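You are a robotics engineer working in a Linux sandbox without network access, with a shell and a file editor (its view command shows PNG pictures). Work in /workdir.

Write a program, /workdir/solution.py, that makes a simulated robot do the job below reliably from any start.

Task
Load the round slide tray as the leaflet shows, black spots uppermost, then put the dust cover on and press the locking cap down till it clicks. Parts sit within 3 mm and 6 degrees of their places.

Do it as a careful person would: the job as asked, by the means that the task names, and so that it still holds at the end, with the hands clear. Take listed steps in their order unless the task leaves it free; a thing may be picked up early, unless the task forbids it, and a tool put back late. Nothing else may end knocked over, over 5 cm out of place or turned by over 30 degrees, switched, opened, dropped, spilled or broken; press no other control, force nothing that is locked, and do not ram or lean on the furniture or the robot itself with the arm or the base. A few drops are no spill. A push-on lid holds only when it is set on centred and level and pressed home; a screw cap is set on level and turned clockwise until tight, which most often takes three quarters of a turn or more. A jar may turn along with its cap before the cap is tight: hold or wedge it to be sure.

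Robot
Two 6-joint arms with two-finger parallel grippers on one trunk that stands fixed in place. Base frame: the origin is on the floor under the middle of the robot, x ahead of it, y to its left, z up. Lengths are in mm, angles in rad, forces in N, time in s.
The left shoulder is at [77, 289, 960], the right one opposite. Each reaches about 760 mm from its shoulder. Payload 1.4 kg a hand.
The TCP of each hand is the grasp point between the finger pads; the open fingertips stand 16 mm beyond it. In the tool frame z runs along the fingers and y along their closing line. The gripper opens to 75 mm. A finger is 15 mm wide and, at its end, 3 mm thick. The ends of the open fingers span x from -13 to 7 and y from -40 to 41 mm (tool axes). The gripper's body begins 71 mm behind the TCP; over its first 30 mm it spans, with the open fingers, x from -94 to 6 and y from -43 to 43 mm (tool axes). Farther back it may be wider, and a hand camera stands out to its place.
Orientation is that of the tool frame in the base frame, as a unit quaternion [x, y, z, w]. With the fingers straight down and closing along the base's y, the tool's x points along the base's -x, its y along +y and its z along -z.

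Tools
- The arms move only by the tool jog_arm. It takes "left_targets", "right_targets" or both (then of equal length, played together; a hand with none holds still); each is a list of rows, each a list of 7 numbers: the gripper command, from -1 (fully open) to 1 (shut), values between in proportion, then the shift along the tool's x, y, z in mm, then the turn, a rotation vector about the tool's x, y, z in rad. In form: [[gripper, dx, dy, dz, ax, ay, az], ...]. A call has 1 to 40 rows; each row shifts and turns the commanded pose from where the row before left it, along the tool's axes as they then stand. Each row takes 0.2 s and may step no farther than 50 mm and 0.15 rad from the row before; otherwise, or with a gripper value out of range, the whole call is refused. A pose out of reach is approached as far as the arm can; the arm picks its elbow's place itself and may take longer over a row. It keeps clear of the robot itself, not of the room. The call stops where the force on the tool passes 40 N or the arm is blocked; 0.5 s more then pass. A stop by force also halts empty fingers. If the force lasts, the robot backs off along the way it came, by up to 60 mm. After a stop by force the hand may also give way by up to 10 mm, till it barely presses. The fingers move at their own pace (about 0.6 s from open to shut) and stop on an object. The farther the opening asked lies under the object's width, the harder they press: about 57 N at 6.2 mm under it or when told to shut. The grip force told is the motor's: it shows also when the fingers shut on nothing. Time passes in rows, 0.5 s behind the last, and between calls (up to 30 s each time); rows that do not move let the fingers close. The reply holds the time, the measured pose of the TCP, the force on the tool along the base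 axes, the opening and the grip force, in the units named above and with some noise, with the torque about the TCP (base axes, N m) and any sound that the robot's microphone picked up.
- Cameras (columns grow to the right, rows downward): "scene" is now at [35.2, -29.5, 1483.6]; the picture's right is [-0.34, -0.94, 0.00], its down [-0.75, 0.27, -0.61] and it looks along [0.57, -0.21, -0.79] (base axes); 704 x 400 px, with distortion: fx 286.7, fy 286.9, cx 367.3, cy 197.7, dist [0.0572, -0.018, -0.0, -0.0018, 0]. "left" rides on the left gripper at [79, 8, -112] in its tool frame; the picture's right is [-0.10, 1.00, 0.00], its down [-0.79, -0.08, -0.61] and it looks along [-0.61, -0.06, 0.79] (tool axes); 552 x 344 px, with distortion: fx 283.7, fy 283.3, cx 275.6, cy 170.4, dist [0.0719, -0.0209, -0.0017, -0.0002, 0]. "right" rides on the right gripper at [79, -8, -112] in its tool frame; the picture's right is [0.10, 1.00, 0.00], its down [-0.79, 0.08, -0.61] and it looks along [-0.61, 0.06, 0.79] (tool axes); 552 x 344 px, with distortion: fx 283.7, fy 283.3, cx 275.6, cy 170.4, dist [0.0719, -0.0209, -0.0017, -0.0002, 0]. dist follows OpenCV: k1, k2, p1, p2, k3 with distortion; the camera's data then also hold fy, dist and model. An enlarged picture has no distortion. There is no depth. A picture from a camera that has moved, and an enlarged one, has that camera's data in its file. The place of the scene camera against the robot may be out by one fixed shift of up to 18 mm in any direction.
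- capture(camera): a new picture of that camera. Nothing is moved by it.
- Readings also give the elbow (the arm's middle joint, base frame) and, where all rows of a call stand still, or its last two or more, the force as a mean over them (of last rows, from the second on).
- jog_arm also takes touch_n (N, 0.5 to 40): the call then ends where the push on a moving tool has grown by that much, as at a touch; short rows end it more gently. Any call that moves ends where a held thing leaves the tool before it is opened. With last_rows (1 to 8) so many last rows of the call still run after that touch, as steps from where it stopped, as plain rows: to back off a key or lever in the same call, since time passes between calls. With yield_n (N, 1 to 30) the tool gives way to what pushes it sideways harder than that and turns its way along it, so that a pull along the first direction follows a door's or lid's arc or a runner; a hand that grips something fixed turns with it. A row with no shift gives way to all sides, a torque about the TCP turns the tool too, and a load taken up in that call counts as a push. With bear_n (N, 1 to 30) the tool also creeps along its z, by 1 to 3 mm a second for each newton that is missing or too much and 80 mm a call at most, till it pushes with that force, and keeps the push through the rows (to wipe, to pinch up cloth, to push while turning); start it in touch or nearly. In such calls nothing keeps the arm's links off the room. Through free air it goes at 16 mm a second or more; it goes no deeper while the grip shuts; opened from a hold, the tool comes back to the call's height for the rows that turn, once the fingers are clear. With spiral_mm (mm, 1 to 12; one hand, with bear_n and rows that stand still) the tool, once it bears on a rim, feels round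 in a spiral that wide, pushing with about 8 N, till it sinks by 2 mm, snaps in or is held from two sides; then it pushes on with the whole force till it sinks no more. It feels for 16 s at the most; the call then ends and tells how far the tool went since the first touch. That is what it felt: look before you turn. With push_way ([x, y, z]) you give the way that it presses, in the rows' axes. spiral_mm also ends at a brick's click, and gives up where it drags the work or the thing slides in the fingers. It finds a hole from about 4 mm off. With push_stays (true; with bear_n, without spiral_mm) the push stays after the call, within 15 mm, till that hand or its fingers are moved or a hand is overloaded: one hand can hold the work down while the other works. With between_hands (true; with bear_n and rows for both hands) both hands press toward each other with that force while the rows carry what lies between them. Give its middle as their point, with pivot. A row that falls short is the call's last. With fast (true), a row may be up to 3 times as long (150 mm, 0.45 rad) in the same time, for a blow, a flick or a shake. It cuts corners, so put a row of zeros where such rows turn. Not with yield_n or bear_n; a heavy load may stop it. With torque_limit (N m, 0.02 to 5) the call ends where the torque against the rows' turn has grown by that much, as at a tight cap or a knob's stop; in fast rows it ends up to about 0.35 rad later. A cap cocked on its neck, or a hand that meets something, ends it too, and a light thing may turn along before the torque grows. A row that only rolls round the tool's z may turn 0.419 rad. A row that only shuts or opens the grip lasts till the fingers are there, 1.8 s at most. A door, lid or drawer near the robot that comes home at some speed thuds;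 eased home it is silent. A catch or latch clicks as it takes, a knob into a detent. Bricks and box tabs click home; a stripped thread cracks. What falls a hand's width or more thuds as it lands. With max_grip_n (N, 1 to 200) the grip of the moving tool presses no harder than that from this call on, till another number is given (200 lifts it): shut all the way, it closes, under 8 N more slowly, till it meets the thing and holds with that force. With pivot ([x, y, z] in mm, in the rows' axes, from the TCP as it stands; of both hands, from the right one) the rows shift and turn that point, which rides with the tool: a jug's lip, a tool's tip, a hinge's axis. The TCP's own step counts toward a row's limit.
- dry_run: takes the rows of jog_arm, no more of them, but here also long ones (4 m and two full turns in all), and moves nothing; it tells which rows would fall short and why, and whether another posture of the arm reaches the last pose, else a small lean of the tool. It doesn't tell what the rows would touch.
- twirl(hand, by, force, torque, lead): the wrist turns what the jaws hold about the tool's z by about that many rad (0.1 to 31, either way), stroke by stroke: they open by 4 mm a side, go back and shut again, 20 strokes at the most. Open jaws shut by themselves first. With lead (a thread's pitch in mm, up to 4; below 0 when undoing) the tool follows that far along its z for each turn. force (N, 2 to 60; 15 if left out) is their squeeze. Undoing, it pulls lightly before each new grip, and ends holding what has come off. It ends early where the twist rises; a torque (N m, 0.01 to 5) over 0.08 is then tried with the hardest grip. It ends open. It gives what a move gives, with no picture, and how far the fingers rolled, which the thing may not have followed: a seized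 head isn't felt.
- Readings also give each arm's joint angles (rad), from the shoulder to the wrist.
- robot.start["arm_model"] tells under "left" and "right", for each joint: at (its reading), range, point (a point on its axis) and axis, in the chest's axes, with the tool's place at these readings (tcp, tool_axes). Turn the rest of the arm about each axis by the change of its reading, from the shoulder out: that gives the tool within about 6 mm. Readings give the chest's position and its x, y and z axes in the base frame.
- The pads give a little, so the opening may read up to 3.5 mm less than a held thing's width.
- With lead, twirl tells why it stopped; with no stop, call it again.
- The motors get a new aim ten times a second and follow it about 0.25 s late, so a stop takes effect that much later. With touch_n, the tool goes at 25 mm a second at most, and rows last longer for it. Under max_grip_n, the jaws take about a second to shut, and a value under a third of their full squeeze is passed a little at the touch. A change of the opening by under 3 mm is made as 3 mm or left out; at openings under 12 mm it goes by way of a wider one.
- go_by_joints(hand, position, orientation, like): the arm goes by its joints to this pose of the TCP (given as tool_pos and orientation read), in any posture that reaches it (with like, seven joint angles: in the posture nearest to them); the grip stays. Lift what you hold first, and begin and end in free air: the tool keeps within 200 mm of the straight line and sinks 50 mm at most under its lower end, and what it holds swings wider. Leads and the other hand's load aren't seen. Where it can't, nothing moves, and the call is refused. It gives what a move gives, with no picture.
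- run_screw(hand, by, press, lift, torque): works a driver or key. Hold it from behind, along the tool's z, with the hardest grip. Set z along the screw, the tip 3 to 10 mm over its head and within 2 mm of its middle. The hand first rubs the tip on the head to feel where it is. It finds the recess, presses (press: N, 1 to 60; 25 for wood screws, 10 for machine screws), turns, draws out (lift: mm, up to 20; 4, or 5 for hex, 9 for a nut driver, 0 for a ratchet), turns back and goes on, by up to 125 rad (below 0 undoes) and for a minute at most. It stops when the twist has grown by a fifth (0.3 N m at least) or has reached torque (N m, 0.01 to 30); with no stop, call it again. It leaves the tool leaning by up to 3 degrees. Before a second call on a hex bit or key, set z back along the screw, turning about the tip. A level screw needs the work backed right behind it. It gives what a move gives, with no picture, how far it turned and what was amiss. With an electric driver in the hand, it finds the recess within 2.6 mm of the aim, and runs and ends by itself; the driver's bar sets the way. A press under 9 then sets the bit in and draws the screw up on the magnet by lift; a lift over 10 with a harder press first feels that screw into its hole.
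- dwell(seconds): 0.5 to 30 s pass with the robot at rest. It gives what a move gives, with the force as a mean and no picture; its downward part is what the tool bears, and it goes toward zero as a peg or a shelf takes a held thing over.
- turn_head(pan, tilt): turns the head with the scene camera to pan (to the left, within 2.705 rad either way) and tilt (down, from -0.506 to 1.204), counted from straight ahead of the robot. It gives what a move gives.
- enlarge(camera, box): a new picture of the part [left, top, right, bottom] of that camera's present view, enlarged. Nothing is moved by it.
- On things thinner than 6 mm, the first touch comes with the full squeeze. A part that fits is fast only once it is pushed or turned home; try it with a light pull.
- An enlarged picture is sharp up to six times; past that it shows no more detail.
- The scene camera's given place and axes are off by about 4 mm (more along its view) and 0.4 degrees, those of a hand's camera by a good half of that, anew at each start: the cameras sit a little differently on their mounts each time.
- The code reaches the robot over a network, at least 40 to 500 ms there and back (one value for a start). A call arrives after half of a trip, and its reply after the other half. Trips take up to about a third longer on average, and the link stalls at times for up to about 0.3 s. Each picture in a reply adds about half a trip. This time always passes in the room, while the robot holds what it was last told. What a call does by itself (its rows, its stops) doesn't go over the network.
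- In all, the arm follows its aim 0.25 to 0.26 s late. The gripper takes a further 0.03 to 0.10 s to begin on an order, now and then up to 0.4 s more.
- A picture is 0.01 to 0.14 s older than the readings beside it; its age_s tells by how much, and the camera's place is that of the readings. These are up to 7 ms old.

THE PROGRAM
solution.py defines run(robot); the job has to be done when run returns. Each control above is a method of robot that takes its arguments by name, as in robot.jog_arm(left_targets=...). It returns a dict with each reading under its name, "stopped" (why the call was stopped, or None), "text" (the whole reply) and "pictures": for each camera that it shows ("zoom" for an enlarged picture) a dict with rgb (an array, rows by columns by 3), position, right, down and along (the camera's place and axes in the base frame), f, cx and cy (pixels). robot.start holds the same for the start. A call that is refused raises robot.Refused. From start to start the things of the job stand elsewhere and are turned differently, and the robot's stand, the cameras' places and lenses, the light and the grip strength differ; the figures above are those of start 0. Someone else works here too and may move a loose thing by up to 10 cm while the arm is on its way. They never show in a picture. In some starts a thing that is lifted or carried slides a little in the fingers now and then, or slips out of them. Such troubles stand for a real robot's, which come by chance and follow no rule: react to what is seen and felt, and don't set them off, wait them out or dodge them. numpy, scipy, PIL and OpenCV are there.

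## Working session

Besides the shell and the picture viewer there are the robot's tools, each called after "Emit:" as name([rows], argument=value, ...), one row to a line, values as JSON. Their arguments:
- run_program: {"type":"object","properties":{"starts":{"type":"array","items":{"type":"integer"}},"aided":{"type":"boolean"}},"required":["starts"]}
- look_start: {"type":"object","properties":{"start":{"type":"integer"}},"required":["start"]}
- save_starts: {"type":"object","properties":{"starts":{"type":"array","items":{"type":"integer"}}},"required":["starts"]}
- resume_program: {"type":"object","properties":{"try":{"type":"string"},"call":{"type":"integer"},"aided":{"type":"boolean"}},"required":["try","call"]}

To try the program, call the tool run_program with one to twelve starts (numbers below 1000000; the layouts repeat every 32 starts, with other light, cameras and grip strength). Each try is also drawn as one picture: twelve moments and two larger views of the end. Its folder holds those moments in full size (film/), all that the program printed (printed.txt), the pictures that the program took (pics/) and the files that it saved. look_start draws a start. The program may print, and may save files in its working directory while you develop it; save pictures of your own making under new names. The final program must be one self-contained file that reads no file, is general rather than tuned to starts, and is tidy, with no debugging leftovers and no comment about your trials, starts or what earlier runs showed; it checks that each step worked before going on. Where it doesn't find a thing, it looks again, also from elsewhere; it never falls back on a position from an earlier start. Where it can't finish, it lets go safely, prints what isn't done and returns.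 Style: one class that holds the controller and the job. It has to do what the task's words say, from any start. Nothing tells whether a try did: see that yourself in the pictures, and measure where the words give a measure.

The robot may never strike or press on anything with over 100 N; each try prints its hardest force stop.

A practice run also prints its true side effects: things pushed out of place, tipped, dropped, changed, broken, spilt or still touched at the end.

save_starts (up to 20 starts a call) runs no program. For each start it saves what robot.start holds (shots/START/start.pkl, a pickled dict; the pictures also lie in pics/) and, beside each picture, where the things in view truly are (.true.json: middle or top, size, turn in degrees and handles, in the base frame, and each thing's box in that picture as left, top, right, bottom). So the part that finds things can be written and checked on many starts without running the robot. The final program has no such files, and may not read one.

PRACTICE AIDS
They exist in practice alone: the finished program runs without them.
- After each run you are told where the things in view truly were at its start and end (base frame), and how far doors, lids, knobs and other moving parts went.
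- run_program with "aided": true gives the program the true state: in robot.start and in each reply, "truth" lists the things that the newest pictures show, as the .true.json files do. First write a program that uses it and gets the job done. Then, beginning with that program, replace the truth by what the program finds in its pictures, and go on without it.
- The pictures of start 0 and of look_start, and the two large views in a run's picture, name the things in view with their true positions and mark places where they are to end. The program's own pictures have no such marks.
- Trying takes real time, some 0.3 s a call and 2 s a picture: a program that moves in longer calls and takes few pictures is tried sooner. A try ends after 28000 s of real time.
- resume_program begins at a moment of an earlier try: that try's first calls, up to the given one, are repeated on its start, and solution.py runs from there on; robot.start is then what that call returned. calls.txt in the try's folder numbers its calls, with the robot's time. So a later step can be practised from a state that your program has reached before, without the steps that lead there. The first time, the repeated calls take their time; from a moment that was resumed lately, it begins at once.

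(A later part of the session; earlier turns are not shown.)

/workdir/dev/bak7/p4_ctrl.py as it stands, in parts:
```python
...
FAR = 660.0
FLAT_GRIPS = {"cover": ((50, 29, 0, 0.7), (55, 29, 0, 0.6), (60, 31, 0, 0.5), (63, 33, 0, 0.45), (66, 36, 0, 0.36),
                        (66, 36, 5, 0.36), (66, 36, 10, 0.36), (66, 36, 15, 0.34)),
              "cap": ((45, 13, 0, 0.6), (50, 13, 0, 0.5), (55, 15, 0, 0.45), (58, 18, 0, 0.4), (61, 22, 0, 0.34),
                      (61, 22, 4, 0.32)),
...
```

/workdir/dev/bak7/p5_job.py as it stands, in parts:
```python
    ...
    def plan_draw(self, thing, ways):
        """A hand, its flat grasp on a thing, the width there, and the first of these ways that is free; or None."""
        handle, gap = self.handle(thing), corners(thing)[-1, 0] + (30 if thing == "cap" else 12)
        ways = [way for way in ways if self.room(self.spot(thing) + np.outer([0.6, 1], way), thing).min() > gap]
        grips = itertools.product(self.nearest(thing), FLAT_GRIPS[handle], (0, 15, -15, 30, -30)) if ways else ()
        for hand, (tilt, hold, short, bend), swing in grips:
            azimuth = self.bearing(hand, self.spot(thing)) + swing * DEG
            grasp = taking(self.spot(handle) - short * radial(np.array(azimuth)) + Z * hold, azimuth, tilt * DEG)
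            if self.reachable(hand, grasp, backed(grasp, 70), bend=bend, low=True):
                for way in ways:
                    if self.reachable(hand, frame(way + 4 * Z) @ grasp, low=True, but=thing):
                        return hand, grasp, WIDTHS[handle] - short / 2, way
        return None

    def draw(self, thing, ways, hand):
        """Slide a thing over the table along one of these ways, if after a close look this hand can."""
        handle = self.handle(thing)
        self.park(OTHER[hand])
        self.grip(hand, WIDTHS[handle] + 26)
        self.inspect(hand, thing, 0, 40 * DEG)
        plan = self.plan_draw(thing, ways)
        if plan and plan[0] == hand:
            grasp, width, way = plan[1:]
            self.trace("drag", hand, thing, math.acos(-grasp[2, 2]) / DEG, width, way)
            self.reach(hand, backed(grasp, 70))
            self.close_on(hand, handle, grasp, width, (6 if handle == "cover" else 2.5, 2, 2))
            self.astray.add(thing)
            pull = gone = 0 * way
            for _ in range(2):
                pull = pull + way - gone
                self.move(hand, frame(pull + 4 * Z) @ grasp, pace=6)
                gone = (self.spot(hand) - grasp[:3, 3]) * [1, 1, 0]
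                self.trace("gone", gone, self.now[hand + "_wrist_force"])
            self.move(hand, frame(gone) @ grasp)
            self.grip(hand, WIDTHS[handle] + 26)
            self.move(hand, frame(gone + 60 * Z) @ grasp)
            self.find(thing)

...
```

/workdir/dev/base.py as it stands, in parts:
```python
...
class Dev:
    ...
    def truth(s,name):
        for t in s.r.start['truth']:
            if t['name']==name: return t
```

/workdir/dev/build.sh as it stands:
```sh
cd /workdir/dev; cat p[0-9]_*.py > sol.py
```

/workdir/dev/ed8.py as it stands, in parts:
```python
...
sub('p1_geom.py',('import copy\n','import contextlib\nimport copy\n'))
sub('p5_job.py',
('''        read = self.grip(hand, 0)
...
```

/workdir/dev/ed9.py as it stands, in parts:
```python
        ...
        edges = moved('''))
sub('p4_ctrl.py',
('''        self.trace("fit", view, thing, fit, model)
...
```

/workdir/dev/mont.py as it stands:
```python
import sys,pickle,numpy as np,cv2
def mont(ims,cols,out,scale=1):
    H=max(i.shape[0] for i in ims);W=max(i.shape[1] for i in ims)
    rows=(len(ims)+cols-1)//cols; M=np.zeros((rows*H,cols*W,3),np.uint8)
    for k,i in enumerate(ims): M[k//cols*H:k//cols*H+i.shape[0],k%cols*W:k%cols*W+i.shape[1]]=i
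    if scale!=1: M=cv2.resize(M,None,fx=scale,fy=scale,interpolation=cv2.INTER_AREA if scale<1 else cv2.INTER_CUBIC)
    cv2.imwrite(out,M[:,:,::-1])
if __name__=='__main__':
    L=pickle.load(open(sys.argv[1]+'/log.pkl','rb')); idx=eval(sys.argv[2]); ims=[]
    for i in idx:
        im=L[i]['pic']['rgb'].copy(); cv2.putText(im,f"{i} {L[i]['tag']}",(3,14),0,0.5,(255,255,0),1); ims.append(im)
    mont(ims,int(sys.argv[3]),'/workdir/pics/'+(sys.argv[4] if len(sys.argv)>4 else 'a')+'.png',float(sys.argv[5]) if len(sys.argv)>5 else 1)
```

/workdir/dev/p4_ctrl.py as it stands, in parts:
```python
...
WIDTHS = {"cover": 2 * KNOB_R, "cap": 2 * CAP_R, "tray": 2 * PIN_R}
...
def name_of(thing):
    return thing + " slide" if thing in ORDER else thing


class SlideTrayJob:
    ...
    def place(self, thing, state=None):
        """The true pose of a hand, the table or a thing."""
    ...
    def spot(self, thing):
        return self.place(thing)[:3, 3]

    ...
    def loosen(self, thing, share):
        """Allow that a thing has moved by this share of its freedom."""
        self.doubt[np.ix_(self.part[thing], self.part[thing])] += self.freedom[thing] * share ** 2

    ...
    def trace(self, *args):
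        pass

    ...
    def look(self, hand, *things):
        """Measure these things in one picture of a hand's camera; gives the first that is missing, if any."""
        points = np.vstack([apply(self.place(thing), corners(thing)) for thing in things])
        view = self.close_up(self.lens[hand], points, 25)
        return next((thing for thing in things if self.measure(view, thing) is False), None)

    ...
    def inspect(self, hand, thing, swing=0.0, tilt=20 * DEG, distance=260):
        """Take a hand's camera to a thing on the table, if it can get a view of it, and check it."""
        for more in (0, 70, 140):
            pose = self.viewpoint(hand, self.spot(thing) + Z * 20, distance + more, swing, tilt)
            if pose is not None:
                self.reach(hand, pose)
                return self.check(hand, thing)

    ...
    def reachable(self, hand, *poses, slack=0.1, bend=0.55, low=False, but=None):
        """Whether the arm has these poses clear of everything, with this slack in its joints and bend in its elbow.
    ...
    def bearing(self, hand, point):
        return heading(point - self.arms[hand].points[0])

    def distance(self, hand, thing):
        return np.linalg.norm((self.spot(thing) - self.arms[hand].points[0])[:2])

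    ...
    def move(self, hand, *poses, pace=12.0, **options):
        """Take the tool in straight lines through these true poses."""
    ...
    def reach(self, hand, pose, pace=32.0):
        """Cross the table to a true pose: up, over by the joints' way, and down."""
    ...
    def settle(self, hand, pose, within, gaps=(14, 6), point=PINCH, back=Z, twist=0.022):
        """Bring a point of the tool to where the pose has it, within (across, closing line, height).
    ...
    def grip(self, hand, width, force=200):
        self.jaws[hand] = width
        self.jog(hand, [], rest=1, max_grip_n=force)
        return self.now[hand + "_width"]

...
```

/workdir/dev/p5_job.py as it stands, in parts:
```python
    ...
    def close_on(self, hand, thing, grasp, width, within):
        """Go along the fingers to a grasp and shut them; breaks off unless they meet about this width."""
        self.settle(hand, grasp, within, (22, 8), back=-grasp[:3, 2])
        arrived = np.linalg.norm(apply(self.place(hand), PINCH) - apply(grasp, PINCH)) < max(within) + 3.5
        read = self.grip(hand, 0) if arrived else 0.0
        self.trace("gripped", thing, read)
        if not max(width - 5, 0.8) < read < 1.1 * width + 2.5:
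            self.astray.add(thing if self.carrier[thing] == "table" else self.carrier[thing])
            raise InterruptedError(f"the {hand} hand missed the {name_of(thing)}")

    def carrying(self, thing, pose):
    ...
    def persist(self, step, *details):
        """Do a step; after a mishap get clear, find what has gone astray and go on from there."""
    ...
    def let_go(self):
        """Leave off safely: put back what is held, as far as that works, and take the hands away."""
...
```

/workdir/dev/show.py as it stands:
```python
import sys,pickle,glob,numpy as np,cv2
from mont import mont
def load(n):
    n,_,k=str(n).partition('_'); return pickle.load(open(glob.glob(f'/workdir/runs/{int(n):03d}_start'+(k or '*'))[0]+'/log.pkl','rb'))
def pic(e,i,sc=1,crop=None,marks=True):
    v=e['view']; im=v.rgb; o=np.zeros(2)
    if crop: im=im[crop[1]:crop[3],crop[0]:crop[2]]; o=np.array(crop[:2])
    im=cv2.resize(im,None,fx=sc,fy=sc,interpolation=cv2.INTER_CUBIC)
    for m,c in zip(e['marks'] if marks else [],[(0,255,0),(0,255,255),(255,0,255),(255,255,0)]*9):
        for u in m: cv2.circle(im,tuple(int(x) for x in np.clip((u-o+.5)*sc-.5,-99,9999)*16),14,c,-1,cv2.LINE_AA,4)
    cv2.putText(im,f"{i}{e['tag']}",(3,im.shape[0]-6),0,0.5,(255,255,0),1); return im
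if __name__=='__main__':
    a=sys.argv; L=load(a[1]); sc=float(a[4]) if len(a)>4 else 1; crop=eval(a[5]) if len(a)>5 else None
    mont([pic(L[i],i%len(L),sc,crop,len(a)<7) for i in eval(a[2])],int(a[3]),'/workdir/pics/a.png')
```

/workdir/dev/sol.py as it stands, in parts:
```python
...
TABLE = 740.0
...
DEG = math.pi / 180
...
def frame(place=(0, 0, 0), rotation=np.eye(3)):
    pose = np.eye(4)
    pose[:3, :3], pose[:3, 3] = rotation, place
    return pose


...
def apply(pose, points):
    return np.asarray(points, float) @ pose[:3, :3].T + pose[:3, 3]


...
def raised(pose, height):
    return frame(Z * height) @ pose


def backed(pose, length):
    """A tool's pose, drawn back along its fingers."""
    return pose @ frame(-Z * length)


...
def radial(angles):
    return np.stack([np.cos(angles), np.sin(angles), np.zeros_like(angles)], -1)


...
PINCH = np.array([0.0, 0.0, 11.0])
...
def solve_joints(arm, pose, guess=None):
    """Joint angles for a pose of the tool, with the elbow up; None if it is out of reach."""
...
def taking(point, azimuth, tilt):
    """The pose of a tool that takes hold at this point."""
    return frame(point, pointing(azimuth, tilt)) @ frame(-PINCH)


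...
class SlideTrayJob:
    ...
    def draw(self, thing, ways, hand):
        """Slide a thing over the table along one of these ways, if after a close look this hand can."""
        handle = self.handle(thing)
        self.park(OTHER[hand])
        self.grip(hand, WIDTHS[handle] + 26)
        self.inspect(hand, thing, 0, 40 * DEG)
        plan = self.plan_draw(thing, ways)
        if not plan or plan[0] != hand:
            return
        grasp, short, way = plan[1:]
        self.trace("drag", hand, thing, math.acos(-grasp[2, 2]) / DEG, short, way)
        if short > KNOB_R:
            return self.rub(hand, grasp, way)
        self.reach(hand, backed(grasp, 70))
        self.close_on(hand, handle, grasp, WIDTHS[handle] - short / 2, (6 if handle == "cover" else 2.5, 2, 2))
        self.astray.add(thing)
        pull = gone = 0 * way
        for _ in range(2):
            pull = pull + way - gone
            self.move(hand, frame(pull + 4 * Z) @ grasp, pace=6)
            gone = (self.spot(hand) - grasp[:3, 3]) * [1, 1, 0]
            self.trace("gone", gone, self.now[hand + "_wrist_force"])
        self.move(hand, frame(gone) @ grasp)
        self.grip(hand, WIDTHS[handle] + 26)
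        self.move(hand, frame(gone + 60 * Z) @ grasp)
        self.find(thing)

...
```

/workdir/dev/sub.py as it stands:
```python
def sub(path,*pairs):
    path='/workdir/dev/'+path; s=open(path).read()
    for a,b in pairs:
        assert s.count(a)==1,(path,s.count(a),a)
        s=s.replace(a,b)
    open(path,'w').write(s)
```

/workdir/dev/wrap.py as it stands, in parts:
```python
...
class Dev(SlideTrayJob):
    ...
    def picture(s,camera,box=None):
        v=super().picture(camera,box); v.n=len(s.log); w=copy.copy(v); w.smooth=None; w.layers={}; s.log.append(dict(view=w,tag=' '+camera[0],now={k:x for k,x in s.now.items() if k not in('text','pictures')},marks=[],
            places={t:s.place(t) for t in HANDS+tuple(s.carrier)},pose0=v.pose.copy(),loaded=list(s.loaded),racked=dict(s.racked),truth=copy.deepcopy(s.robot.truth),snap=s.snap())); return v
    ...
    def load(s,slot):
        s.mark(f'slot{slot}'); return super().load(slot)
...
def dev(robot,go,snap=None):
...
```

```bash
cd /workdir && cut -c1-170 runs/056_start987654/trace.txt | head -70
```

```text
[287] t=472.3 MARK cover
#0 right cover n=65 share=0.77 [-5.1 -2.1 -0.7] [-0.2  0.2  4.8]
[291] t=483.7 drag right cover 50.0 72 [-110.     1.2   -0. ]
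#1 right cover n=59 share=0.87 [-2.9  0.9 -1.2] [-0.2  0.2  6.6]
    settle 12 [-0.7  1.2 -6.6] [ 0.   0.4 -0.3]
    settle 0 [-1.2 -0.2 -0.3] [ 0.1  0.3 -0.2]
[297] t=497.4 gone [-130.1    2.4  -17.7] [2.3, 0.2, -0.6]
[298] t=499.7 find cover
#3 scene cover n=90 share=0.95 [-4.6  3.4  0.1] [ 0.   0.  -2.2]
[302] t=505.6 rubbed [ 798.5 -308.3  739.5]
#4 right cover n=72 share=0.84 [-3.4 -0.6 -0.7] [-0.3  0.2  3.2]
[305] t=512.8 drag right cover 50.0 72 [-110.     1.3   -0. ]
#5 right cover n=55 share=0.83 [-2.8 -0.  -0.9] [-0.2  0.1  5.5]
    settle 12 [-0.7  1.9 -5.1] [-0.1  0.1 -0.2]
    settle 0 [-1.6  0.6 -2.2] [-0.2  0.2 -0.2]
    settle 0 [-1.7  0.1 -1.4] [ 0.1  0.2 -0.1]
[312] t=527.5 gone [-130.2    2.5  -19. ] [1.4, -0.7, -1.2]
[313] t=529.7 find cover
#7 scene cover n=87 share=0.93 [-5.9  3.2  0.2] [-0.   0.  -0.1]
[317] t=535.6 rubbed [ 799.9 -308.7  739.3]
#8 right cover n=74 share=0.86 [-2.9 -0.7 -0.5] [-0.3  0.2  2.4]
[320] t=542.7 drag right cover 50.0 72 [-110.     1.3   -0. ]
[323] t=548.0 realigned right 6.11
#9 right cover n=70 share=0.86 [ 0.2  0.7 -0.9] [-0.3  0.2  4.5]
    settle 12 [-0.   0.6 -4.7] [-0.1  0.  -0.2]
    settle 0 [ 0.1 -0.6 -2.8] [0.1 0.4 0.1]
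    settle 0 [-0.1  0.1  0.7] [0.1 0.2 0.1]
[328] t=558.3 gone [-131.3    2.3  -18.8] [1.3, 0.2, -0.6]
[329] t=560.6 find cover
#11 scene cover n=87 share=0.92 [-5.2  4.1  0.2] [-0.  -0.   0.9]
[333] t=566.5 rubbed [ 800.4 -309.2  739.1]
#12 right cover n=72 share=0.86 [-2.1 -0.5 -0.7] [-0.3  0.2  3.8]
[336] t=603.5 drag right cover 50.0 72 [-56.3  32.5   0. ]
[339] t=608.8 realigned right 3.79
#13 right cover n=64 share=0.90 [-1.1  0.9 -0.9] [-0.2  0.2  5.1]
    settle 12 [-0.8  1.1 -6.5] [ 0.1  0.5 -0.3]
    settle 0 [-0.2 -0.2 -0.2] [-0.1  0.5 -0.1]
[343] t=616.6 gone [-74.9  41.9 -19. ] [1.0, -0.5, -1.2]
[344] t=618.9 find cover
#15 scene cover n=90 share=0.95 [-5.1  3.1  0.1] [ 0.   0.  -2.3]
[348] t=625.2 rubbed [ 800.8 -309.4  739. ]
#16 right cover n=69 share=0.78 [-2.3 -1.2 -0.8] [-0.3  0.1 -4.5]
[351] t=662.2 drag right cover 50.0 72 [-56.3  32.5   0. ]
#17 right cover n=60 share=0.88 [ 2.   1.2 -1.3] [-0.2  0.2 -1.1]
    settle 12 [-0.2 -0.1 -6.4] [ 0.3  0.3 -0.1]
    settle 0 [0.8 0.  0.8] [ 0.  -0.1  0.1]
[357] t=674.3 gone [-75.1  40.9 -19.3] [0.7, 0.6, -1.1]
[358] t=676.6 find cover
#19 scene cover n=88 share=0.94 [-4.6  3.1  0.2] [ 0.  -0.   0.5]
[362] t=682.9 rubbed [ 801.4 -309.6  738.9]
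#20 right cover n=75 share=0.81 [-2.2 -0.  -0.7] [-0.3  0.1 -3.6]
[365] t=719.9 drag right cover 50.0 72 [-56.3  32.5   0. ]
#21 right cover n=62 share=0.93 [ 1.2  0.3 -1.1] [-0.2  0.1 -2.4]
    settle 12 [-0.7  1.3 -5.6] [-0.   0.5 -0. ]
    settle 0 [0.1 0.6 0. ] [ 0.1  0.1 -0.1]
[371] t=732.2 gone [-74.9  42.  -18.7] [2.6, 0.1, -1.1]
[372] t=734.5 find cover
#23 scene cover n=84 share=0.89 [-5.2  1.   0.2] [ 0.  -0.  -1.1]
[376] t=740.8 rubbed [ 802.1 -309.5  738.8]
Traceback (most recent call last):
  File "/workdir/dev/wrap.py", line 64, in dev
    go(j)
    ~~^^^
  File "solution.py", line 4, in go
    j.persist(j.fit_cover); j.persist(j.lock_cap); j.let_go()
    ~~~~~~~~~^^^^^^^^^^^^^
  File "/workdir/dev/sol.py", line 1741, in persist
    return step(*details)
  File "/workdir/dev/wrap.py", line 54, in fit_cover
    s.mark('cover'); return super().fit_cover()
```

```bash
cd /workdir && cat > solution.py <<'E'
import sys; sys.path.insert(0,'/workdir/dev')
from wrap import *
def go(j):
    h='right'; j.verbose=False
    j.inspect(h,'cover',0,40*DEG)
    for tilt,short,depth,pull in ((50,65,11,25),(50,65,20,25),(50,65,32,25),(45,70,20,25)):
        s=j.spot('cover'); az=j.bearing(h,s); u=radial(np.array(az))
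        pose=taking(s-short*u+Z*29,az,tilt*DEG)
        print('VAR',tilt,short,depth,j.reachable(h,pose,bend=0.3,low=True))
        j.grip(h,0); j.reach(h,raised(pose,50)); j.look(h,'cover'); s0=j.spot('cover')
        j.settle(h,pose,(3,3,2),(12,))
        def rep(t): print('  ',t,apply(j.place(h),PINCH)-apply(pose,PINCH),j.now[h+'_wrist_force'])
        rep('hover')
        for d in np.arange(1,4)*depth/3:
            j.move(h,raised(pose,-d),pace=6); rep(f'down{d:.0f}')
        j.picture(h)
        for p in (pull/2,pull):
            j.move(h,frame(-p*u)@raised(pose,-depth),pace=6); rep(f'pull{p:.0f}')
        j.picture(h); j.picture('scene',[430,80,600,177])
        j.move(h,raised(j.place(h),50)); j.loosen('cover',1); j.look(h,'cover'); print('MOVED',j.spot('cover')-s0)
def run(robot): dev(robot,go,'/workdir/runs/055_start987654/snap_287_cover.pkl')
E
```

```text
(no output)
```

Emit:
resume_program(try="055_start987654", call=287)

```text
start 987654: the program ran to its end; ended at 549 s after 65 calls; force stops 0; side effects: none; picture: runs/057_start987654/film.png
truly, at the start (base frame, mm): round slide tray middle [620.0, -76.0, 784.0], turned -60.0 degrees; blue slide middle [453.0, 91.0, 771.0], turned -50.0 degrees; yellow slide middle [383.0, 174.0, 771.0], turned -50.0 degrees; red slide middle [499.0, 36.0, 771.0], turned -50.0 degrees; white slide middle [336.0, 229.0, 771.0], turned -50.0 degrees; green slide middle [406.0, 146.0, 771.0], turned -50.0 degrees; orange slide middle [476.0, 64.0, 771.0], turned -50.0 degrees; purple slide middle [360.0, 201.0, 771.0], turned -50.0 degrees; pink slide middle [429.0, 119.0, 771.0], turned -50.0 degrees; dust cover middle [795.0, -302.0, 757.0], turned 2.0 degrees; locking cap middle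 [538.0, -207.0, 750.0], turned -89.0 degrees; slide sorter middle [418.0, 133.0, 751.0], turned -50.0 degrees; slide leaflet middle [555.0, 335.0, 873.0], turned -42.0 degrees; front cover middle [74.0, 470.0, 756.0], turned -45.0 degrees
truly, at the end (base frame, mm): round slide tray middle [620.0, -81.0, 784.0], turned 99.0 degrees; blue slide middle [675.0, -72.0, 771.0], turned 99.0 degrees; yellow slide middle [672.0, -101.0, 771.0], turned 68.0 degrees; red slide middle [655.0, -125.0, 771.0], turned 39.0 degrees; white slide middle [628.0, -137.0, 771.0], turned 9.0 degrees; green slide middle [600.0, -134.0, 771.0], turned -21.0 degrees; orange slide middle [576.0, -117.0, 771.0], turned -51.0 degrees; purple slide middle [564.0, -90.0, 771.0], turned -81.0 degrees; pink slide middle [566.0, -61.0, 771.0], turned -111.0 degrees; dust cover middle [797.0, -302.0, 757.0], turned 2.0 degrees; locking cap middle [538.0, -207.0, 750.0], turned -89.0 degrees; slide sorter middle [420.0, 130.0, 751.0], turned -50.0 degrees; slide leaflet middle [555.0, 335.0, 873.0], turned -42.0 degrees; type leaflet middle [927.0, -27.0, 873.0], turned 135.0 degrees
```

```bash
cd /workdir && cut -c1-150 runs/057_start987654/trace.txt | grep -v "^#" | head -70
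```

```text
VAR 50 65 11 True
   hover [-0.2 -0.8  0. ] [-0.8, -0.9, 1.0]
   down4 [ 2.  -0.7 -1.1] [-2.3, 0.5, 1.6]
   down7 [ 3.9 -0.8 -1.1] [-3.1, -0.1, 0.9]
   down11 [ 5.8 -0.7 -1.4] [-2.6, 0.3, 1.5]
   pull12 [-2.3 -0.3 -1.6] [2.2, 0.3, 0.5]
   pull25 [-14.4   0.1  -2. ] [1.9, -1.1, 0.6]
MOVED [ 0.2 -0.2 -0.1]
VAR 50 65 20 True
   hover [-0.8 -0.2  0.2] [-5.8, -0.3, 0.4]
   down7 [ 2.8 -0.2 -1.4] [-1.6, 0.0, 0.8]
   down13 [ 6.5  0.1 -1.8] [-1.8, 0.1, 1.9]
   down20 [10.4 -0.  -2.2] [-2.7, 0.4, 2.4]
   pull12 [ 2.5 -0.2 -2.1] [2.9, -0.7, 1.4]
   pull25 [-9.3  0.2 -1.8] [5.3, -0.6, 0.5]
MOVED [-4.5 -0.6 -0. ]
VAR 50 65 32 True
   hover [-0.3 -0.2  0.2] [-2.7, 0.6, 1.0]
   down11 [ 3.3 -0.4 -1.7] [-2.6, -0.5, 1.7]
   down21 [10.3 -0.5 -2.2] [-2.4, 0.5, 3.0]
   down32 [16.1  0.4 -2.6] [-2.3, 0.2, 4.3]
   pull12 [ 7.9  0.6 -2.9] [2.4, 0.4, 2.6]
   pull25 [-3.6 -0.3 -2.9] [2.8, -0.1, 2.4]
MOVED [0. 0. 0.]
VAR 45 70 20 True
   hover [ 0.   0.1 -0.3] [-1.4, 0.1, 0.3]
   down7 [ 3.5 -0.1 -1.3] [-1.3, -0.7, 1.2]
   down13 [ 9.2  0.5 -1.6] [1.1, -1.2, 0.8]
   down20 [12.4 -0.1 -2.1] [-1.0, -0.6, 2.2]
   pull12 [ 3.7  0.2 -2.3] [1.5, 0.2, 2.7]
   pull25 [-8.3  0.3 -2.2] [2.4, -0.7, 1.8]
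MOVED [0. 0. 0.]
left off [-0.6 -0.4  0.2 -1.  -2.3 -0.8] gain% [-0.5  0.1 -0.1  0.2  0.1 -0.3] foot [-0.3 -1.3  0.1] mount [ 0.5 -0.4  2.3] [0.1 0.1 0.1]
right off [ 0.6 -0.2 -0.3 -0.6  2.1 -0.7] gain% [-0.   0.3  0.7  0.6 -0.4 -0.3] foot [-4.4 -4.   0.7] mount [-0.4 -2.1 -3.6] [-0.1 -0.1 -0.3]
scene [ 8.8  8.2 -4.8] table [-0.6]
cpu 2.201634258 clock 548.1 calls 352 pics 24
```

```bash
cd /workdir/dev && cat > y1.py <<'E'
from wrap import *
import sys
j=Dev.__new__(Dev); j.__dict__.update(pickle.load(open('/workdir/runs/055_start987654/snap_287_cover.pkl','rb')))
log=pickle.load(open('/workdir/runs/055_start987654/log.pkl','rb')); j.now=log[83]['now']
h='right'; arm=j.arms[h]; print(arm.points,arm.limits.T, j.spot('cover'), j.distance(h,'cover'))
foot=arm.points[0]
for tilt,hold in ((55,29),(58,29),(60,29),(61,29),(62,30),(63,31),(64,33),(66,36),(70,47)):
    out=[]
    for bend in (0.7,0.6,0.5,0.45,0.4,0.36,0.32,0.29):
        best=0
        for d in range(660,760):
            pose=taking(np.r_[foot[0]+d,foot[1],TABLE+hold],0,tilt*DEG)
            q=solve_joints(arm,pose)
            if q is not None and q[2]>=bend: best=d; qq=q
        out.append(best)
    print(tilt,hold,out,np.round(qq,2).tolist())
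E
python3 y1.py; cd ..; for s in 0 1 2 3 4 5 6 7; do ls -d shots/$s >/dev/null 2>&1 && python3 - <<E
import json,glob
for f in glob.glob('shots/$s/pics/*scene*.true.json'):
    t=json.load(open(f)); t=t if isinstance(t,list) else t.get('things',t)
    print($s,[(x['name'],x.get('middle')) for x in t if x['name'] in('dust cover',)])
E
done
```

```text
[[  60.  -299.7  919.3]
 [  77.2 -289.4  960.2]
 [ 136.9 -253.7 1214.8]
 [ 353.3 -124.2 1209.5]
 [ 387.  -104.1 1135.4]
 [ 352.9 -124.3 1100.2]] [[-2.6 -1.5  0.  -1.5  0.  -2.1]
 [ 3.   2.1  3.1  1.5  3.1  2.1]] [ 798.3 -307.8  739.9] 738.3812453368749
55 29 [703, 708, 712, 713, 715, 715, 716, 716] [-0.0, 1.54, 0.35, 0.29, 1.57, -0.0]
58 29 [712, 717, 721, 722, 723, 724, 725, 725] [-0.0, 1.56, 0.34, 0.23, 1.57, -0.0]
60 29 [717, 722, 726, 728, 729, 730, 730, 731] [-0.0, 1.6, 0.3, 0.2, 1.57, -0.0]
61 29 [720, 725, 729, 730, 732, 732, 733, 733] [-0.0, 1.58, 0.35, 0.15, 1.57, -0.0]
62 30 [722, 728, 732, 733, 734, 735, 736, 736] [-0.0, 1.6, 0.32, 0.14, 1.57, -0.0]
63 31 [725, 730, 734, 736, 737, 738, 738, 738] [-0.0, 1.58, 0.36, 0.1, 1.57, -0.0]
64 33 [727, 733, 737, 738, 739, 740, 741, 741] [-0.0, 1.6, 0.33, 0.1, 1.57, -0.0]
66 36 [732, 737, 741, 743, 744, 745, 745, 746] [-0.0, 1.62, 0.31, 0.06, 1.57, -0.0]
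70 47 [741, 746, 750, 752, 753, 754, 754, 755] [-0.0, 1.62, 0.31, -0.02, 1.57, -0.0]
0 [('dust cover', None)]
1 [('dust cover', None)]
2 [('dust cover', None)]
3 [('dust cover', None)]
4 [('dust cover', None)]
5 [('dust cover', None)]
6 [('dust cover', None)]
7 [('dust cover', None)]
```

```bash
cd /workdir/dev && cp p4_ctrl.bak9 p4_ctrl.py && cp p5_job.bak9 p5_job.py && python3 - <<'E'
from sub import sub
sub('p4_ctrl.py',
('''FLAT_GRIPS = {"cover": ((50, 29, 0, 0.7), (55, 29, 0, 0.6), (60, 31, 0, 0.5), (63, 33, 0, 0.45), (66, 36, 0, 0.36),
                        (66, 36, 5, 0.36), (66, 36, 10, 0.36), (66, 36, 15, 0.34)),
''','''FLAT_GRIPS = {"cover": ((50, 29, 0, 0.7), (55, 29, 0, 0.6), (60, 29, 2, 0.5), (62, 30, 4, 0.45), (63, 31, 5, 0.4),
                        (63, 31, 8, 0.36), (64, 33, 9, 0.34), (64, 33, 12, 0.32), (64, 33, 15, 0.32)),
'''))
sub('p5_job.py',
('''        read = self.grip(hand, 0) if arrived else 0.0
        self.trace("gripped", thing, read)
        if not max(width - 5, 0.8) < read < 1.1 * width + 2.5:
            self.astray.add(thing if self.carrier[thing] == "table" else self.carrier[thing])
            raise InterruptedError(f"the {hand} hand missed the {name_of(thing)}")
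''','''        for opening in (width - 9, 0) if width > 20 else (0,):  # so that a miss hardly shifts a wide thing
            read = self.grip(hand, opening) if arrived else 0.0
            self.trace("gripped", thing, read)
            if not max(width - 5, 0.8) < read < 1.1 * width + 2.5:
                self.astray.add(thing if self.carrier[thing] == "table" else self.carrier[thing])
                raise InterruptedError(f"the {hand} hand missed the {name_of(thing)}")
'''),
('''width, (6 if handle == "cover" else 2.5, 2, 2))''','''width, (3, 2, 2))'''),
("return hand, grasp, WIDTHS[handle] - short / 2, way","return hand, grasp, WIDTHS[handle] - short / 4, way"))
E
sh build.sh; cat > ../solution.py <<'E'
import sys; sys.path.insert(0,'/workdir/dev')
from wrap import *
def go(j):
    j.persist(j.fit_cover); j.persist(j.lock_cap); j.let_go()
def run(robot): dev(robot,go,'/workdir/runs/055_start987654/snap_287_cover.pkl')
E
```

```text
(no output)
```

Emit:
resume_program(try="055_start987654", call=287)

```text
start 987654: the program ran to its end; ended at 528 s after 22 calls; force stops 0; side effects: none; picture: runs/058_start987654/film.png
truly, at the start (base frame, mm): round slide tray middle [620.0, -76.0, 784.0], turned -60.0 degrees; blue slide middle [453.0, 91.0, 771.0], turned -50.0 degrees; yellow slide middle [383.0, 174.0, 771.0], turned -50.0 degrees; red slide middle [499.0, 36.0, 771.0], turned -50.0 degrees; white slide middle [336.0, 229.0, 771.0], turned -50.0 degrees; green slide middle [406.0, 146.0, 771.0], turned -50.0 degrees; orange slide middle [476.0, 64.0, 771.0], turned -50.0 degrees; purple slide middle [360.0, 201.0, 771.0], turned -50.0 degrees; pink slide middle [429.0, 119.0, 771.0], turned -50.0 degrees; dust cover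 middle [795.0, -302.0, 757.0], turned 2.0 degrees; locking cap middle [538.0, -207.0, 750.0], turned -89.0 degrees; slide sorter middle [418.0, 133.0, 751.0], turned -50.0 degrees; slide leaflet middle [555.0, 335.0, 873.0], turned -42.0 degrees; front cover middle [74.0, 470.0, 756.0], turned -45.0 degrees
truly, at the end (base frame, mm): round slide tray middle [620.0, -81.0, 784.0], turned 99.0 degrees; blue slide middle [675.0, -72.0, 771.0], turned 99.0 degrees; yellow slide middle [672.0, -101.0, 771.0], turned 68.0 degrees; red slide middle [655.0, -125.0, 771.0], turned 39.0 degrees; white slide middle [628.0, -137.0, 771.0], turned 9.0 degrees; green slide middle [600.0, -134.0, 771.0], turned -21.0 degrees; orange slide middle [576.0, -117.0, 771.0], turned -51.0 degrees; purple slide middle [564.0, -90.0, 771.0], turned -81.0 degrees; pink slide middle [566.0, -61.0, 771.0], turned -111.0 degrees; dust cover middle [828.0, -302.0, 757.0], turned 5.0 degrees; locking cap middle [538.0, -207.0, 750.0], turned -89.0 degrees; blue ticket pad middle [136.0, 532.0, 758.0], turned -45.0 degrees; box leaflet middle [149.0, 750.0, 873.0], turned 135.0 degrees; ribbed board middle [14.0, 530.0, 747.0], turned -45.0 degrees
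er", "tray", self.set_on_pin("cover", PIN_TOP - 16))
                                  ~~~~~~~~~~~~~~~^^^^^^^^^^^^^^^^^^^^^^^
  File "/workdir/dev/sol.py", line 1676, in set_on_pin
    raise RuntimeError(f"no arm can take the {thing} to the tray")
RuntimeError: no arm can take the cover to the tray
```

```bash
cd /workdir && cut -c1-150 runs/058_start987654/trace.txt | head -40
```

```text
[287] t=472.3 MARK cover
#0 right cover n=69 share=0.84 [-5.2 -1.3 -0.7] [-0.3  0.2  3.8]
[291] t=483.7 drag right cover 63.0 38.75 [-110.     1.2   -0. ]
    settle 22 [-1.3  1.  -4.5] [-0.   0.4 -0.1]
    settle 8 [-0.6 -0.1 -0.9] [ 0.1 -0.  -0.2]
    settle 0 [0.2 0.8 2.6] [ 0.1 -0.1 -0.2]
    settle 0 [0.1 0.1 0.5] [0.  0.4 0.1]
[297] t=493.8 gripped cover 30.0
[297] t=493.8 MISHAP the right hand missed the cover
[297] t=493.8 MARK mishap
Mishap: the right hand missed the cover.
[302] t=498.1 find cover
#5 scene cover n=88 share=0.93 [-7.2  0.6  0.2] [ 0.   0.  -0.8]
[306] t=505.2 MARK cover
Traceback (most recent call last):
  File "/workdir/dev/wrap.py", line 64, in dev
    go(j)
    ~~^^^
  File "solution.py", line 4, in go
    j.persist(j.fit_cover); j.persist(j.lock_cap); j.let_go()
    ~~~~~~~~~^^^^^^^^^^^^^
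  File "/workdir/dev/sol.py", line 1732, in persist
    return step(*details)
  File "/workdir/dev/wrap.py", line 54, in fit_cover
    s.mark('cover'); return super().fit_cover()
                            ~~~~~~~~~~~~~~~~~^^
  File "/workdir/dev/sol.py", line 1701, in fit_cover
    self.release("cover", "tray", self.set_on_pin("cover", PIN_TOP - 16))
                                  ~~~~~~~~~~~~~~~^^^^^^^^^^^^^^^^^^^^^^^
  File "/workdir/dev/sol.py", line 1676, in set_on_pin
    raise RuntimeError(f"no arm can take the {thing} to the tray")
RuntimeError: no arm can take the cover to the tray
left off [-0.7 -0.4  0.2 -1.  -2.3 -0.8] gain% [-0.5  0.1 -0.1  0.2  0.1 -0.3] foot [ 0.4 -1.6  0.2] mount [ 0.5 -0.3  2.3] [0.1 0.1 0.1]
right off [ 0.6 -0.4 -0.2 -0.7  2.1 -0.7] gain% [ 0.1  0.4  0.4  0.3 -0.4 -0.2] foot [-3.1 -3.7  0.3] mount [-0.4 -2.2 -3.6] [-0.1 -0.1 -0.3]
scene [ 9.5  7.9 -4.6] table [-0.3]
cpu 22.386028459000002 clock 505.2 calls 309 pics 9
```

```bash
cd /workdir/dev && python3 show.py 58_987654 "[0,1,2,3]" 2 1.3; ls ../runs/058_start987654/film
```

```text
00_472s.png
01_472s.png
02_495s.png
03_495s.png
04_495s.png
05_505s.png
06_505s.png
07_528s.png
08_528s.png
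09_528s.png
10_528s.png
11_528s.png
```

View /workdir/pics/a.png

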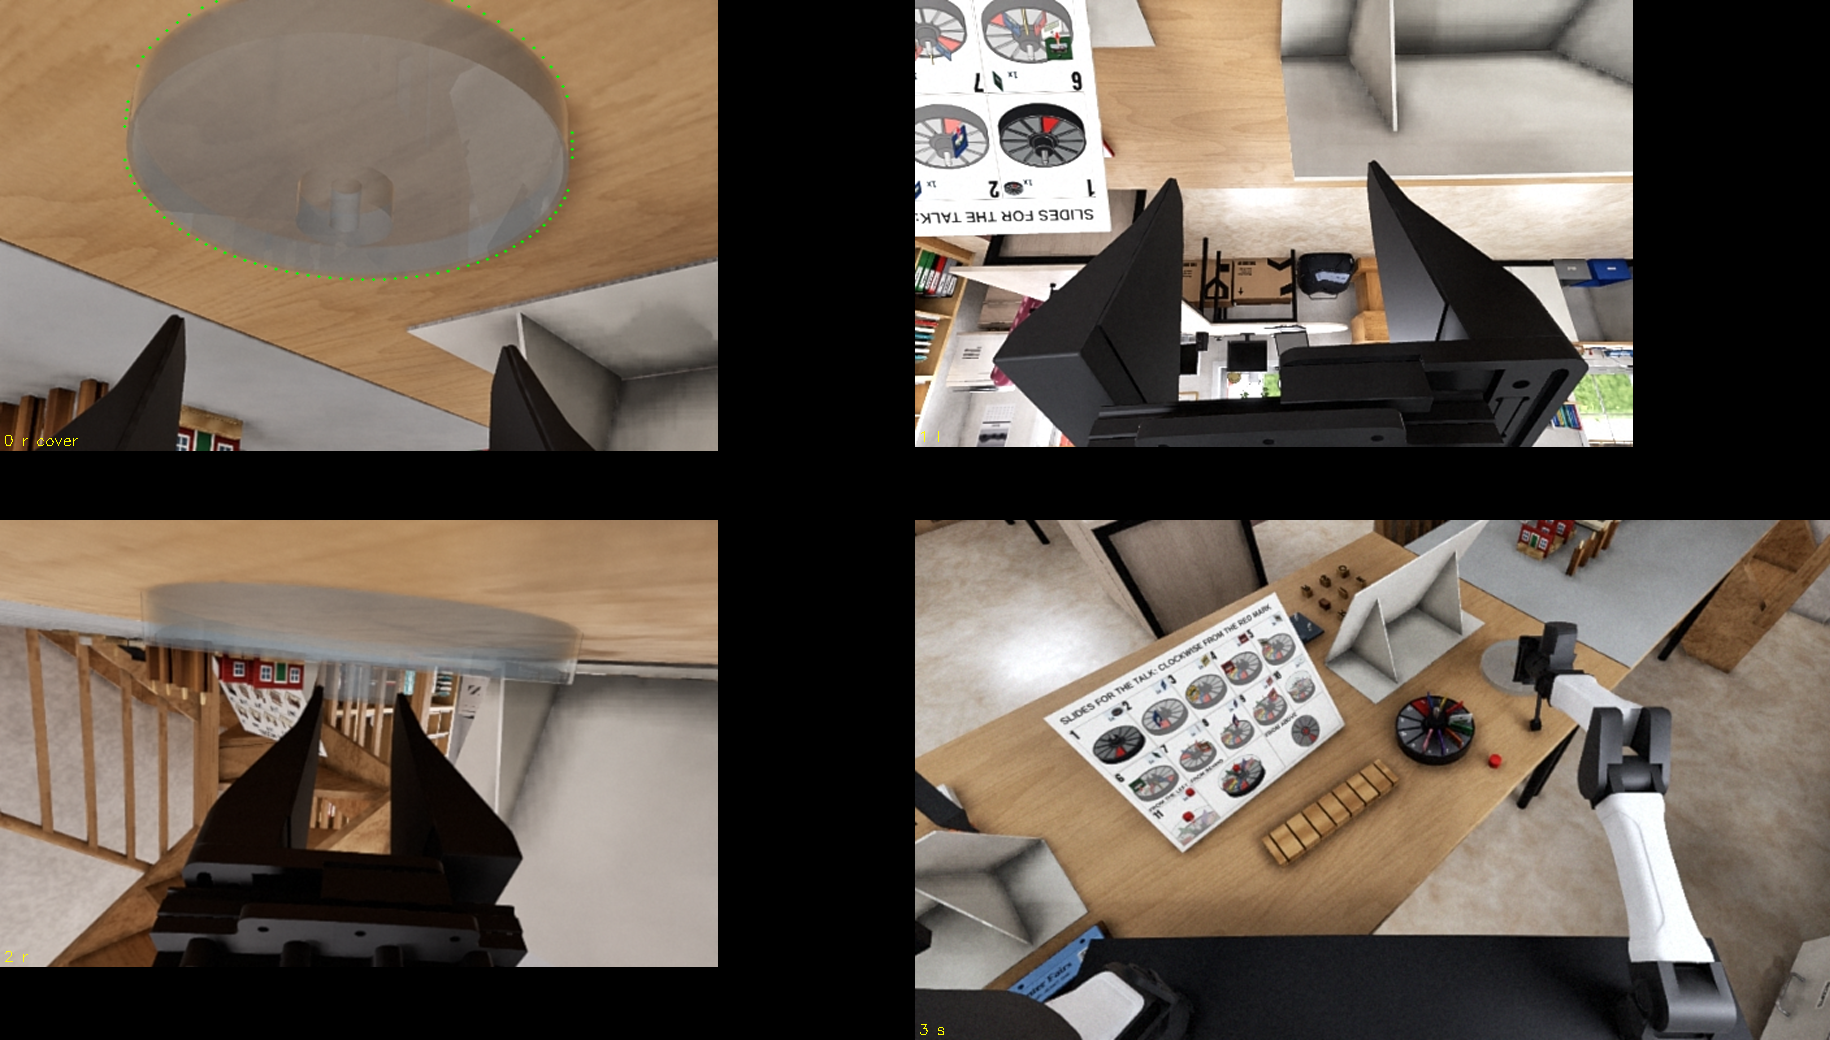

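```bash
cd /workdir && cat > solution.py <<'E'
import sys; sys.path.insert(0,'/workdir/dev')
from wrap import *
def go(j):
    h='right'
    j.grip(h,66); j.inspect(h,'cover',0,40*DEG)
    s=j.spot('cover'); az=j.bearing(h,s); u=radial(np.array(az))
    def rep(t):
        j.picture(h); c=j.robot.truth.get('dust cover',{})
        print('  ',t,'pinch',apply(j.place(h),PINCH)-s,j.now[h+'_wrist_force'],j.now[h+'_width'],{k:v for k,v in c.items() if 'middle' in k or 'turn' in k})
    g=taking(s-5*u+Z*31,az,63*DEG)
    j.reach(h,backed(g,70)); rep('70')
    j.look(h,'cover'); print(j.spot('cover')-s)
    for gap in (40,22,8,0):
        j.settle(h,backed(g,gap),(3,2,2),(),back=-g[:3,2]); rep(gap)
    for w in (50,44,40,36,30):
        j.grip(h,w); rep(f'w{w}')
def run(robot): dev(robot,go,'/workdir/runs/055_start987654/snap_287_cover.pkl')
E
```

```text
(no output)
```

Emit:
resume_program(try="055_start987654", call=287, aided=true)

```text
start 987654: the program ran to its end; ended at 499 s after 29 calls; force stops 0; side effects: none; picture: runs/059_start987654/film.png
truly, at the start (base frame, mm): round slide tray middle [620.0, -76.0, 784.0], turned -60.0 degrees; blue slide middle [453.0, 91.0, 771.0], turned -50.0 degrees; yellow slide middle [383.0, 174.0, 771.0], turned -50.0 degrees; red slide middle [499.0, 36.0, 771.0], turned -50.0 degrees; white slide middle [336.0, 229.0, 771.0], turned -50.0 degrees; green slide middle [406.0, 146.0, 771.0], turned -50.0 degrees; orange slide middle [476.0, 64.0, 771.0], turned -50.0 degrees; purple slide middle [360.0, 201.0, 771.0], turned -50.0 degrees; pink slide middle [429.0, 119.0, 771.0], turned -50.0 degrees; dust cover middle [795.0, -302.0, 757.0], turned 2.0 degrees; locking cap middle [538.0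, -207.0, 750.0], turned -89.0 degrees; slide sorter middle [418.0, 133.0, 751.0], turned -50.0 degrees; slide leaflet middle [555.0, 335.0, 873.0], turned -42.0 degrees; front cover middle [74.0, 470.0, 756.0], turned -45.0 degrees
truly, at the end (base frame, mm): round slide tray middle [620.0, -81.0, 784.0], turned 99.0 degrees; blue slide middle [675.0, -72.0, 771.0], turned 99.0 degrees; yellow slide middle [672.0, -101.0, 771.0], turned 68.0 degrees; red slide middle [655.0, -125.0, 771.0], turned 39.0 degrees; white slide middle [628.0, -137.0, 771.0], turned 9.0 degrees; green slide middle [600.0, -134.0, 771.0], turned -21.0 degrees; orange slide middle [576.0, -117.0, 771.0], turned -51.0 degrees; purple slide middle [564.0, -90.0, 771.0], turned -81.0 degrees; pink slide middle [566.0, -61.0, 771.0], turned -111.0 degrees; dust cover middle [809.0, -304.0, 757.0], turned 1.0 degrees; locking cap middle [538.0, -207.0, 750.0], turned -89.0 degrees; slide sorter middle [420.0, 130.0, 751.0], turned -50.0 degrees; slide leaflet middle [555.0, 335.0, 873.0], turned -42.0 degrees; type leaflet middle [927.0, -27.0, 873.0], turned 135.0 degrees
```

```bash
cd /workdir && cut -c1-170 runs/059_start987654/trace.txt | grep -v "TEXT" | head -40; cd dev; python3 show.py 59_987654 "[1,4,6,8,9,11]" 3 1.1
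```

```text
#0 right cover n=62 share=0.74 [-4.6 -2.4 -0.9] [-0.3  0.2 -4.5]
   70 pinch [-64.1  -0.7  68.8] [0.2, -1.0, 0.1] 65.9 {}
#2 right cover n=18 share=0.19 [54.9 28.2  1.2] [-0.   0.   0.1]
[0. 0. 0.]
    settle 0 [-0.   1.2 -4.6] [-0.1  0.2 -0.3]
    settle 0 [-0.3  1.8  0.1] [-0.1  0.   0.1]
   40 pinch [-39.   -1.5  48.9] [6.5, -0.2, -2.9] 65.9 {}
    settle 0 [-1.   1.2 -0.8] [0.1 0.3 0.2]
   22 pinch [-21.9  -1.2  42.3] [-3.1, 0.0, -0.1] 65.9 {}
    settle 0 [-1.1  1.2  0.6] [-0.   0.1  0.2]
   8 pinch [-9.6 -1.  34.8] [-11.7, 0.6, 3.3] 65.9 {}
    settle 0 [0.7 0.8 6.4] [ 0.1 -0.4  0.2]
    settle 0 [0.2 1.2 0.1] [-0.   0.4  0.2]
   0 pinch [-4.1 -1.5 31.1] [-0.6, 0.4, -0.1] 65.9 {}
   w50 pinch [-3.5 -1.4 31.9] [-0.2, -1.0, -0.6] 50.0 {}
   w44 pinch [-3.7 -1.1 32.1] [-0.8, 1.1, -0.3] 44.0 {}
   w40 pinch [-4.5 -1.2 30.7] [-1.1, -0.6, 0.3] 40.0 {}
   w36 pinch [-3.1 -1.3 34.3] [0.3, 0.7, 0.1] 37.0 {}
   w30 pinch [-3.1 -1.4 34.1] [0.0, 0.7, 0.5] 30.0 {}
left off [-0.7 -0.4  0.2 -1.  -2.3 -0.8] gain% [-0.5  0.1 -0.1  0.2  0.1 -0.3] foot [-0.5 -1.5  0.2] mount [ 0.5 -0.3  2.3] [0.1 0.1 0.1]
right off [ 0.6 -0.4 -0.2 -0.7  2.1 -0.7] gain% [ 0.   0.4  0.4  0.3 -0.4 -0.2] foot [-3.8 -3.7  0.2] mount [-0.4 -2.2 -3.6] [-0.2 -0.1 -0.3]
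scene [ 8.7  8.  -4.5] table [-0.2]
cpu 1.099751952 clock 498.0 calls 316 pics 15
```

View /workdir/pics/a.png

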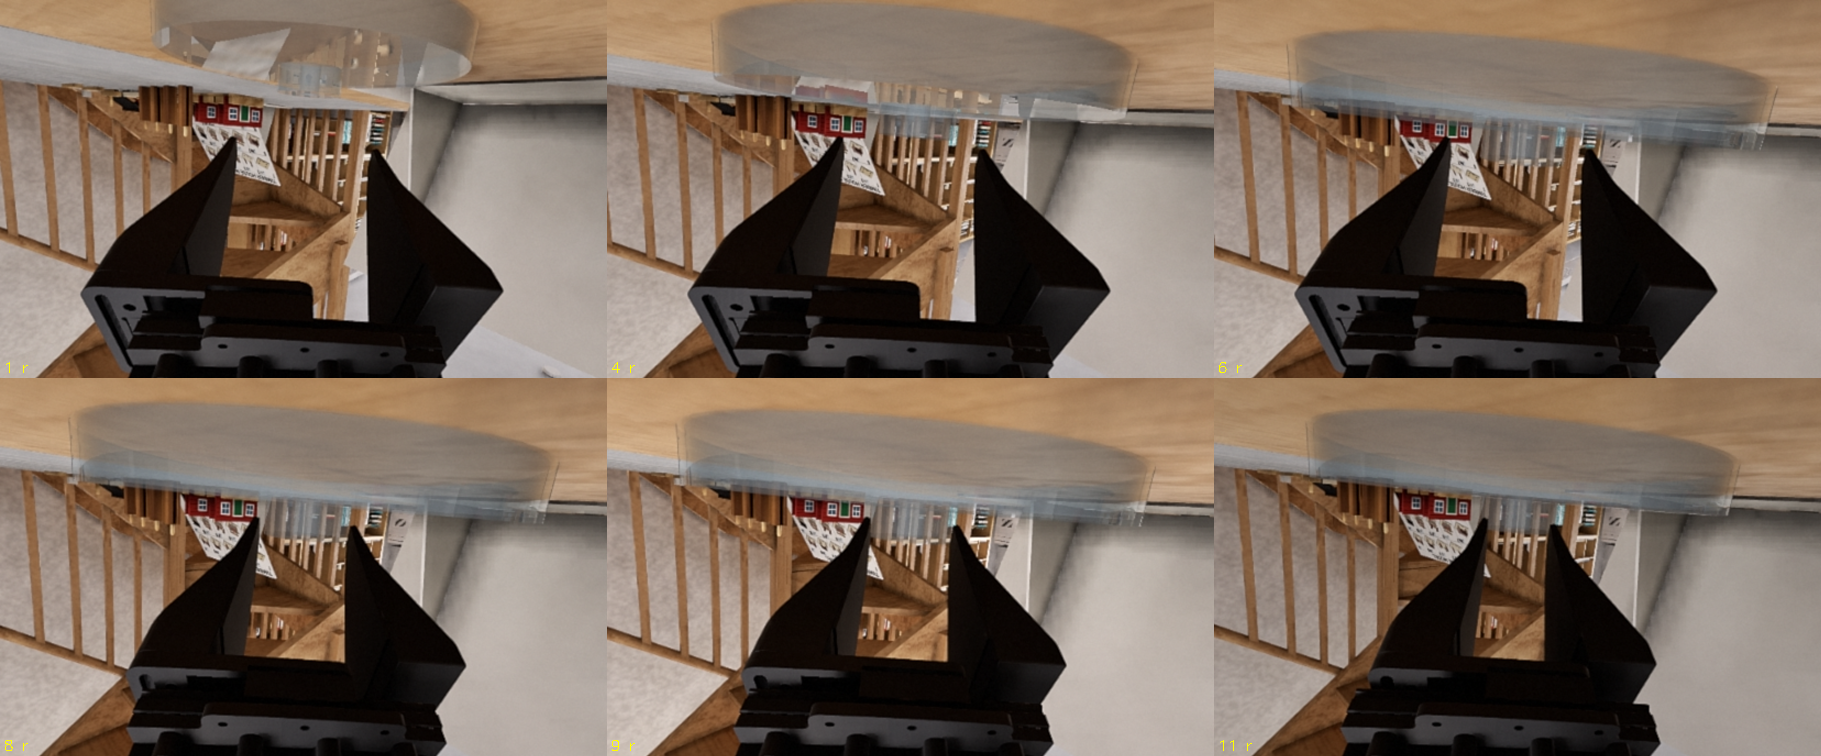

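```bash
cd /workdir && cat > solution.py <<'E'
import sys; sys.path.insert(0,'/workdir/dev')
from wrap import *
def go(j):
    h='right'; j.verbose=False
    j.inspect(h,'cover',0,40*DEG)
    for tilt,short,depth,pull in ((50,60,60,25),(50,60,110,25),(40,70,70,20),(33,80,60,12)):
        s=j.spot('cover'); az=j.bearing(h,s); u=radial(np.array(az))
        pose=taking(s-short*u+Z*29,az,tilt*DEG)
        ok=j.reachable(h,pose,bend=0.3,low=True)
        print('VAR',tilt,short,depth,ok)
        if not ok: continue
        j.grip(h,0); j.reach(h,raised(pose,50)); j.look(h,'cover'); s0=j.spot('cover')
        j.settle(h,pose,(3,3,2),(12,))
        def rep(t): print('  ',t,apply(j.place(h),PINCH)-apply(pose,PINCH),j.now[h+'_wrist_force'],round(math.acos(-j.place(h)[2,2])/DEG,1))
        rep('hover')
        for d in np.arange(1,4)*depth/3:
            j.move(h,frame(-0.5*d*u)@raised(pose,-d),pace=8); rep(f'down{d:.0f}')
        for p in (pull/2,pull,pull+8):
            j.move(h,frame(-(p+0.5*depth)*u)@raised(pose,-depth),pace=6); rep(f'pull{p:.0f}')
        j.picture(h)
        j.move(h,frame(-pull*u)@pose); j.move(h,raised(j.place(h),50)); j.loosen('cover',1); j.look(h,'cover'); print('MOVED',j.spot('cover')-s0)
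def run(robot): dev(robot,go,'/workdir/runs/055_start987654/snap_287_cover.pkl')
E
```

```text
(no output)
```

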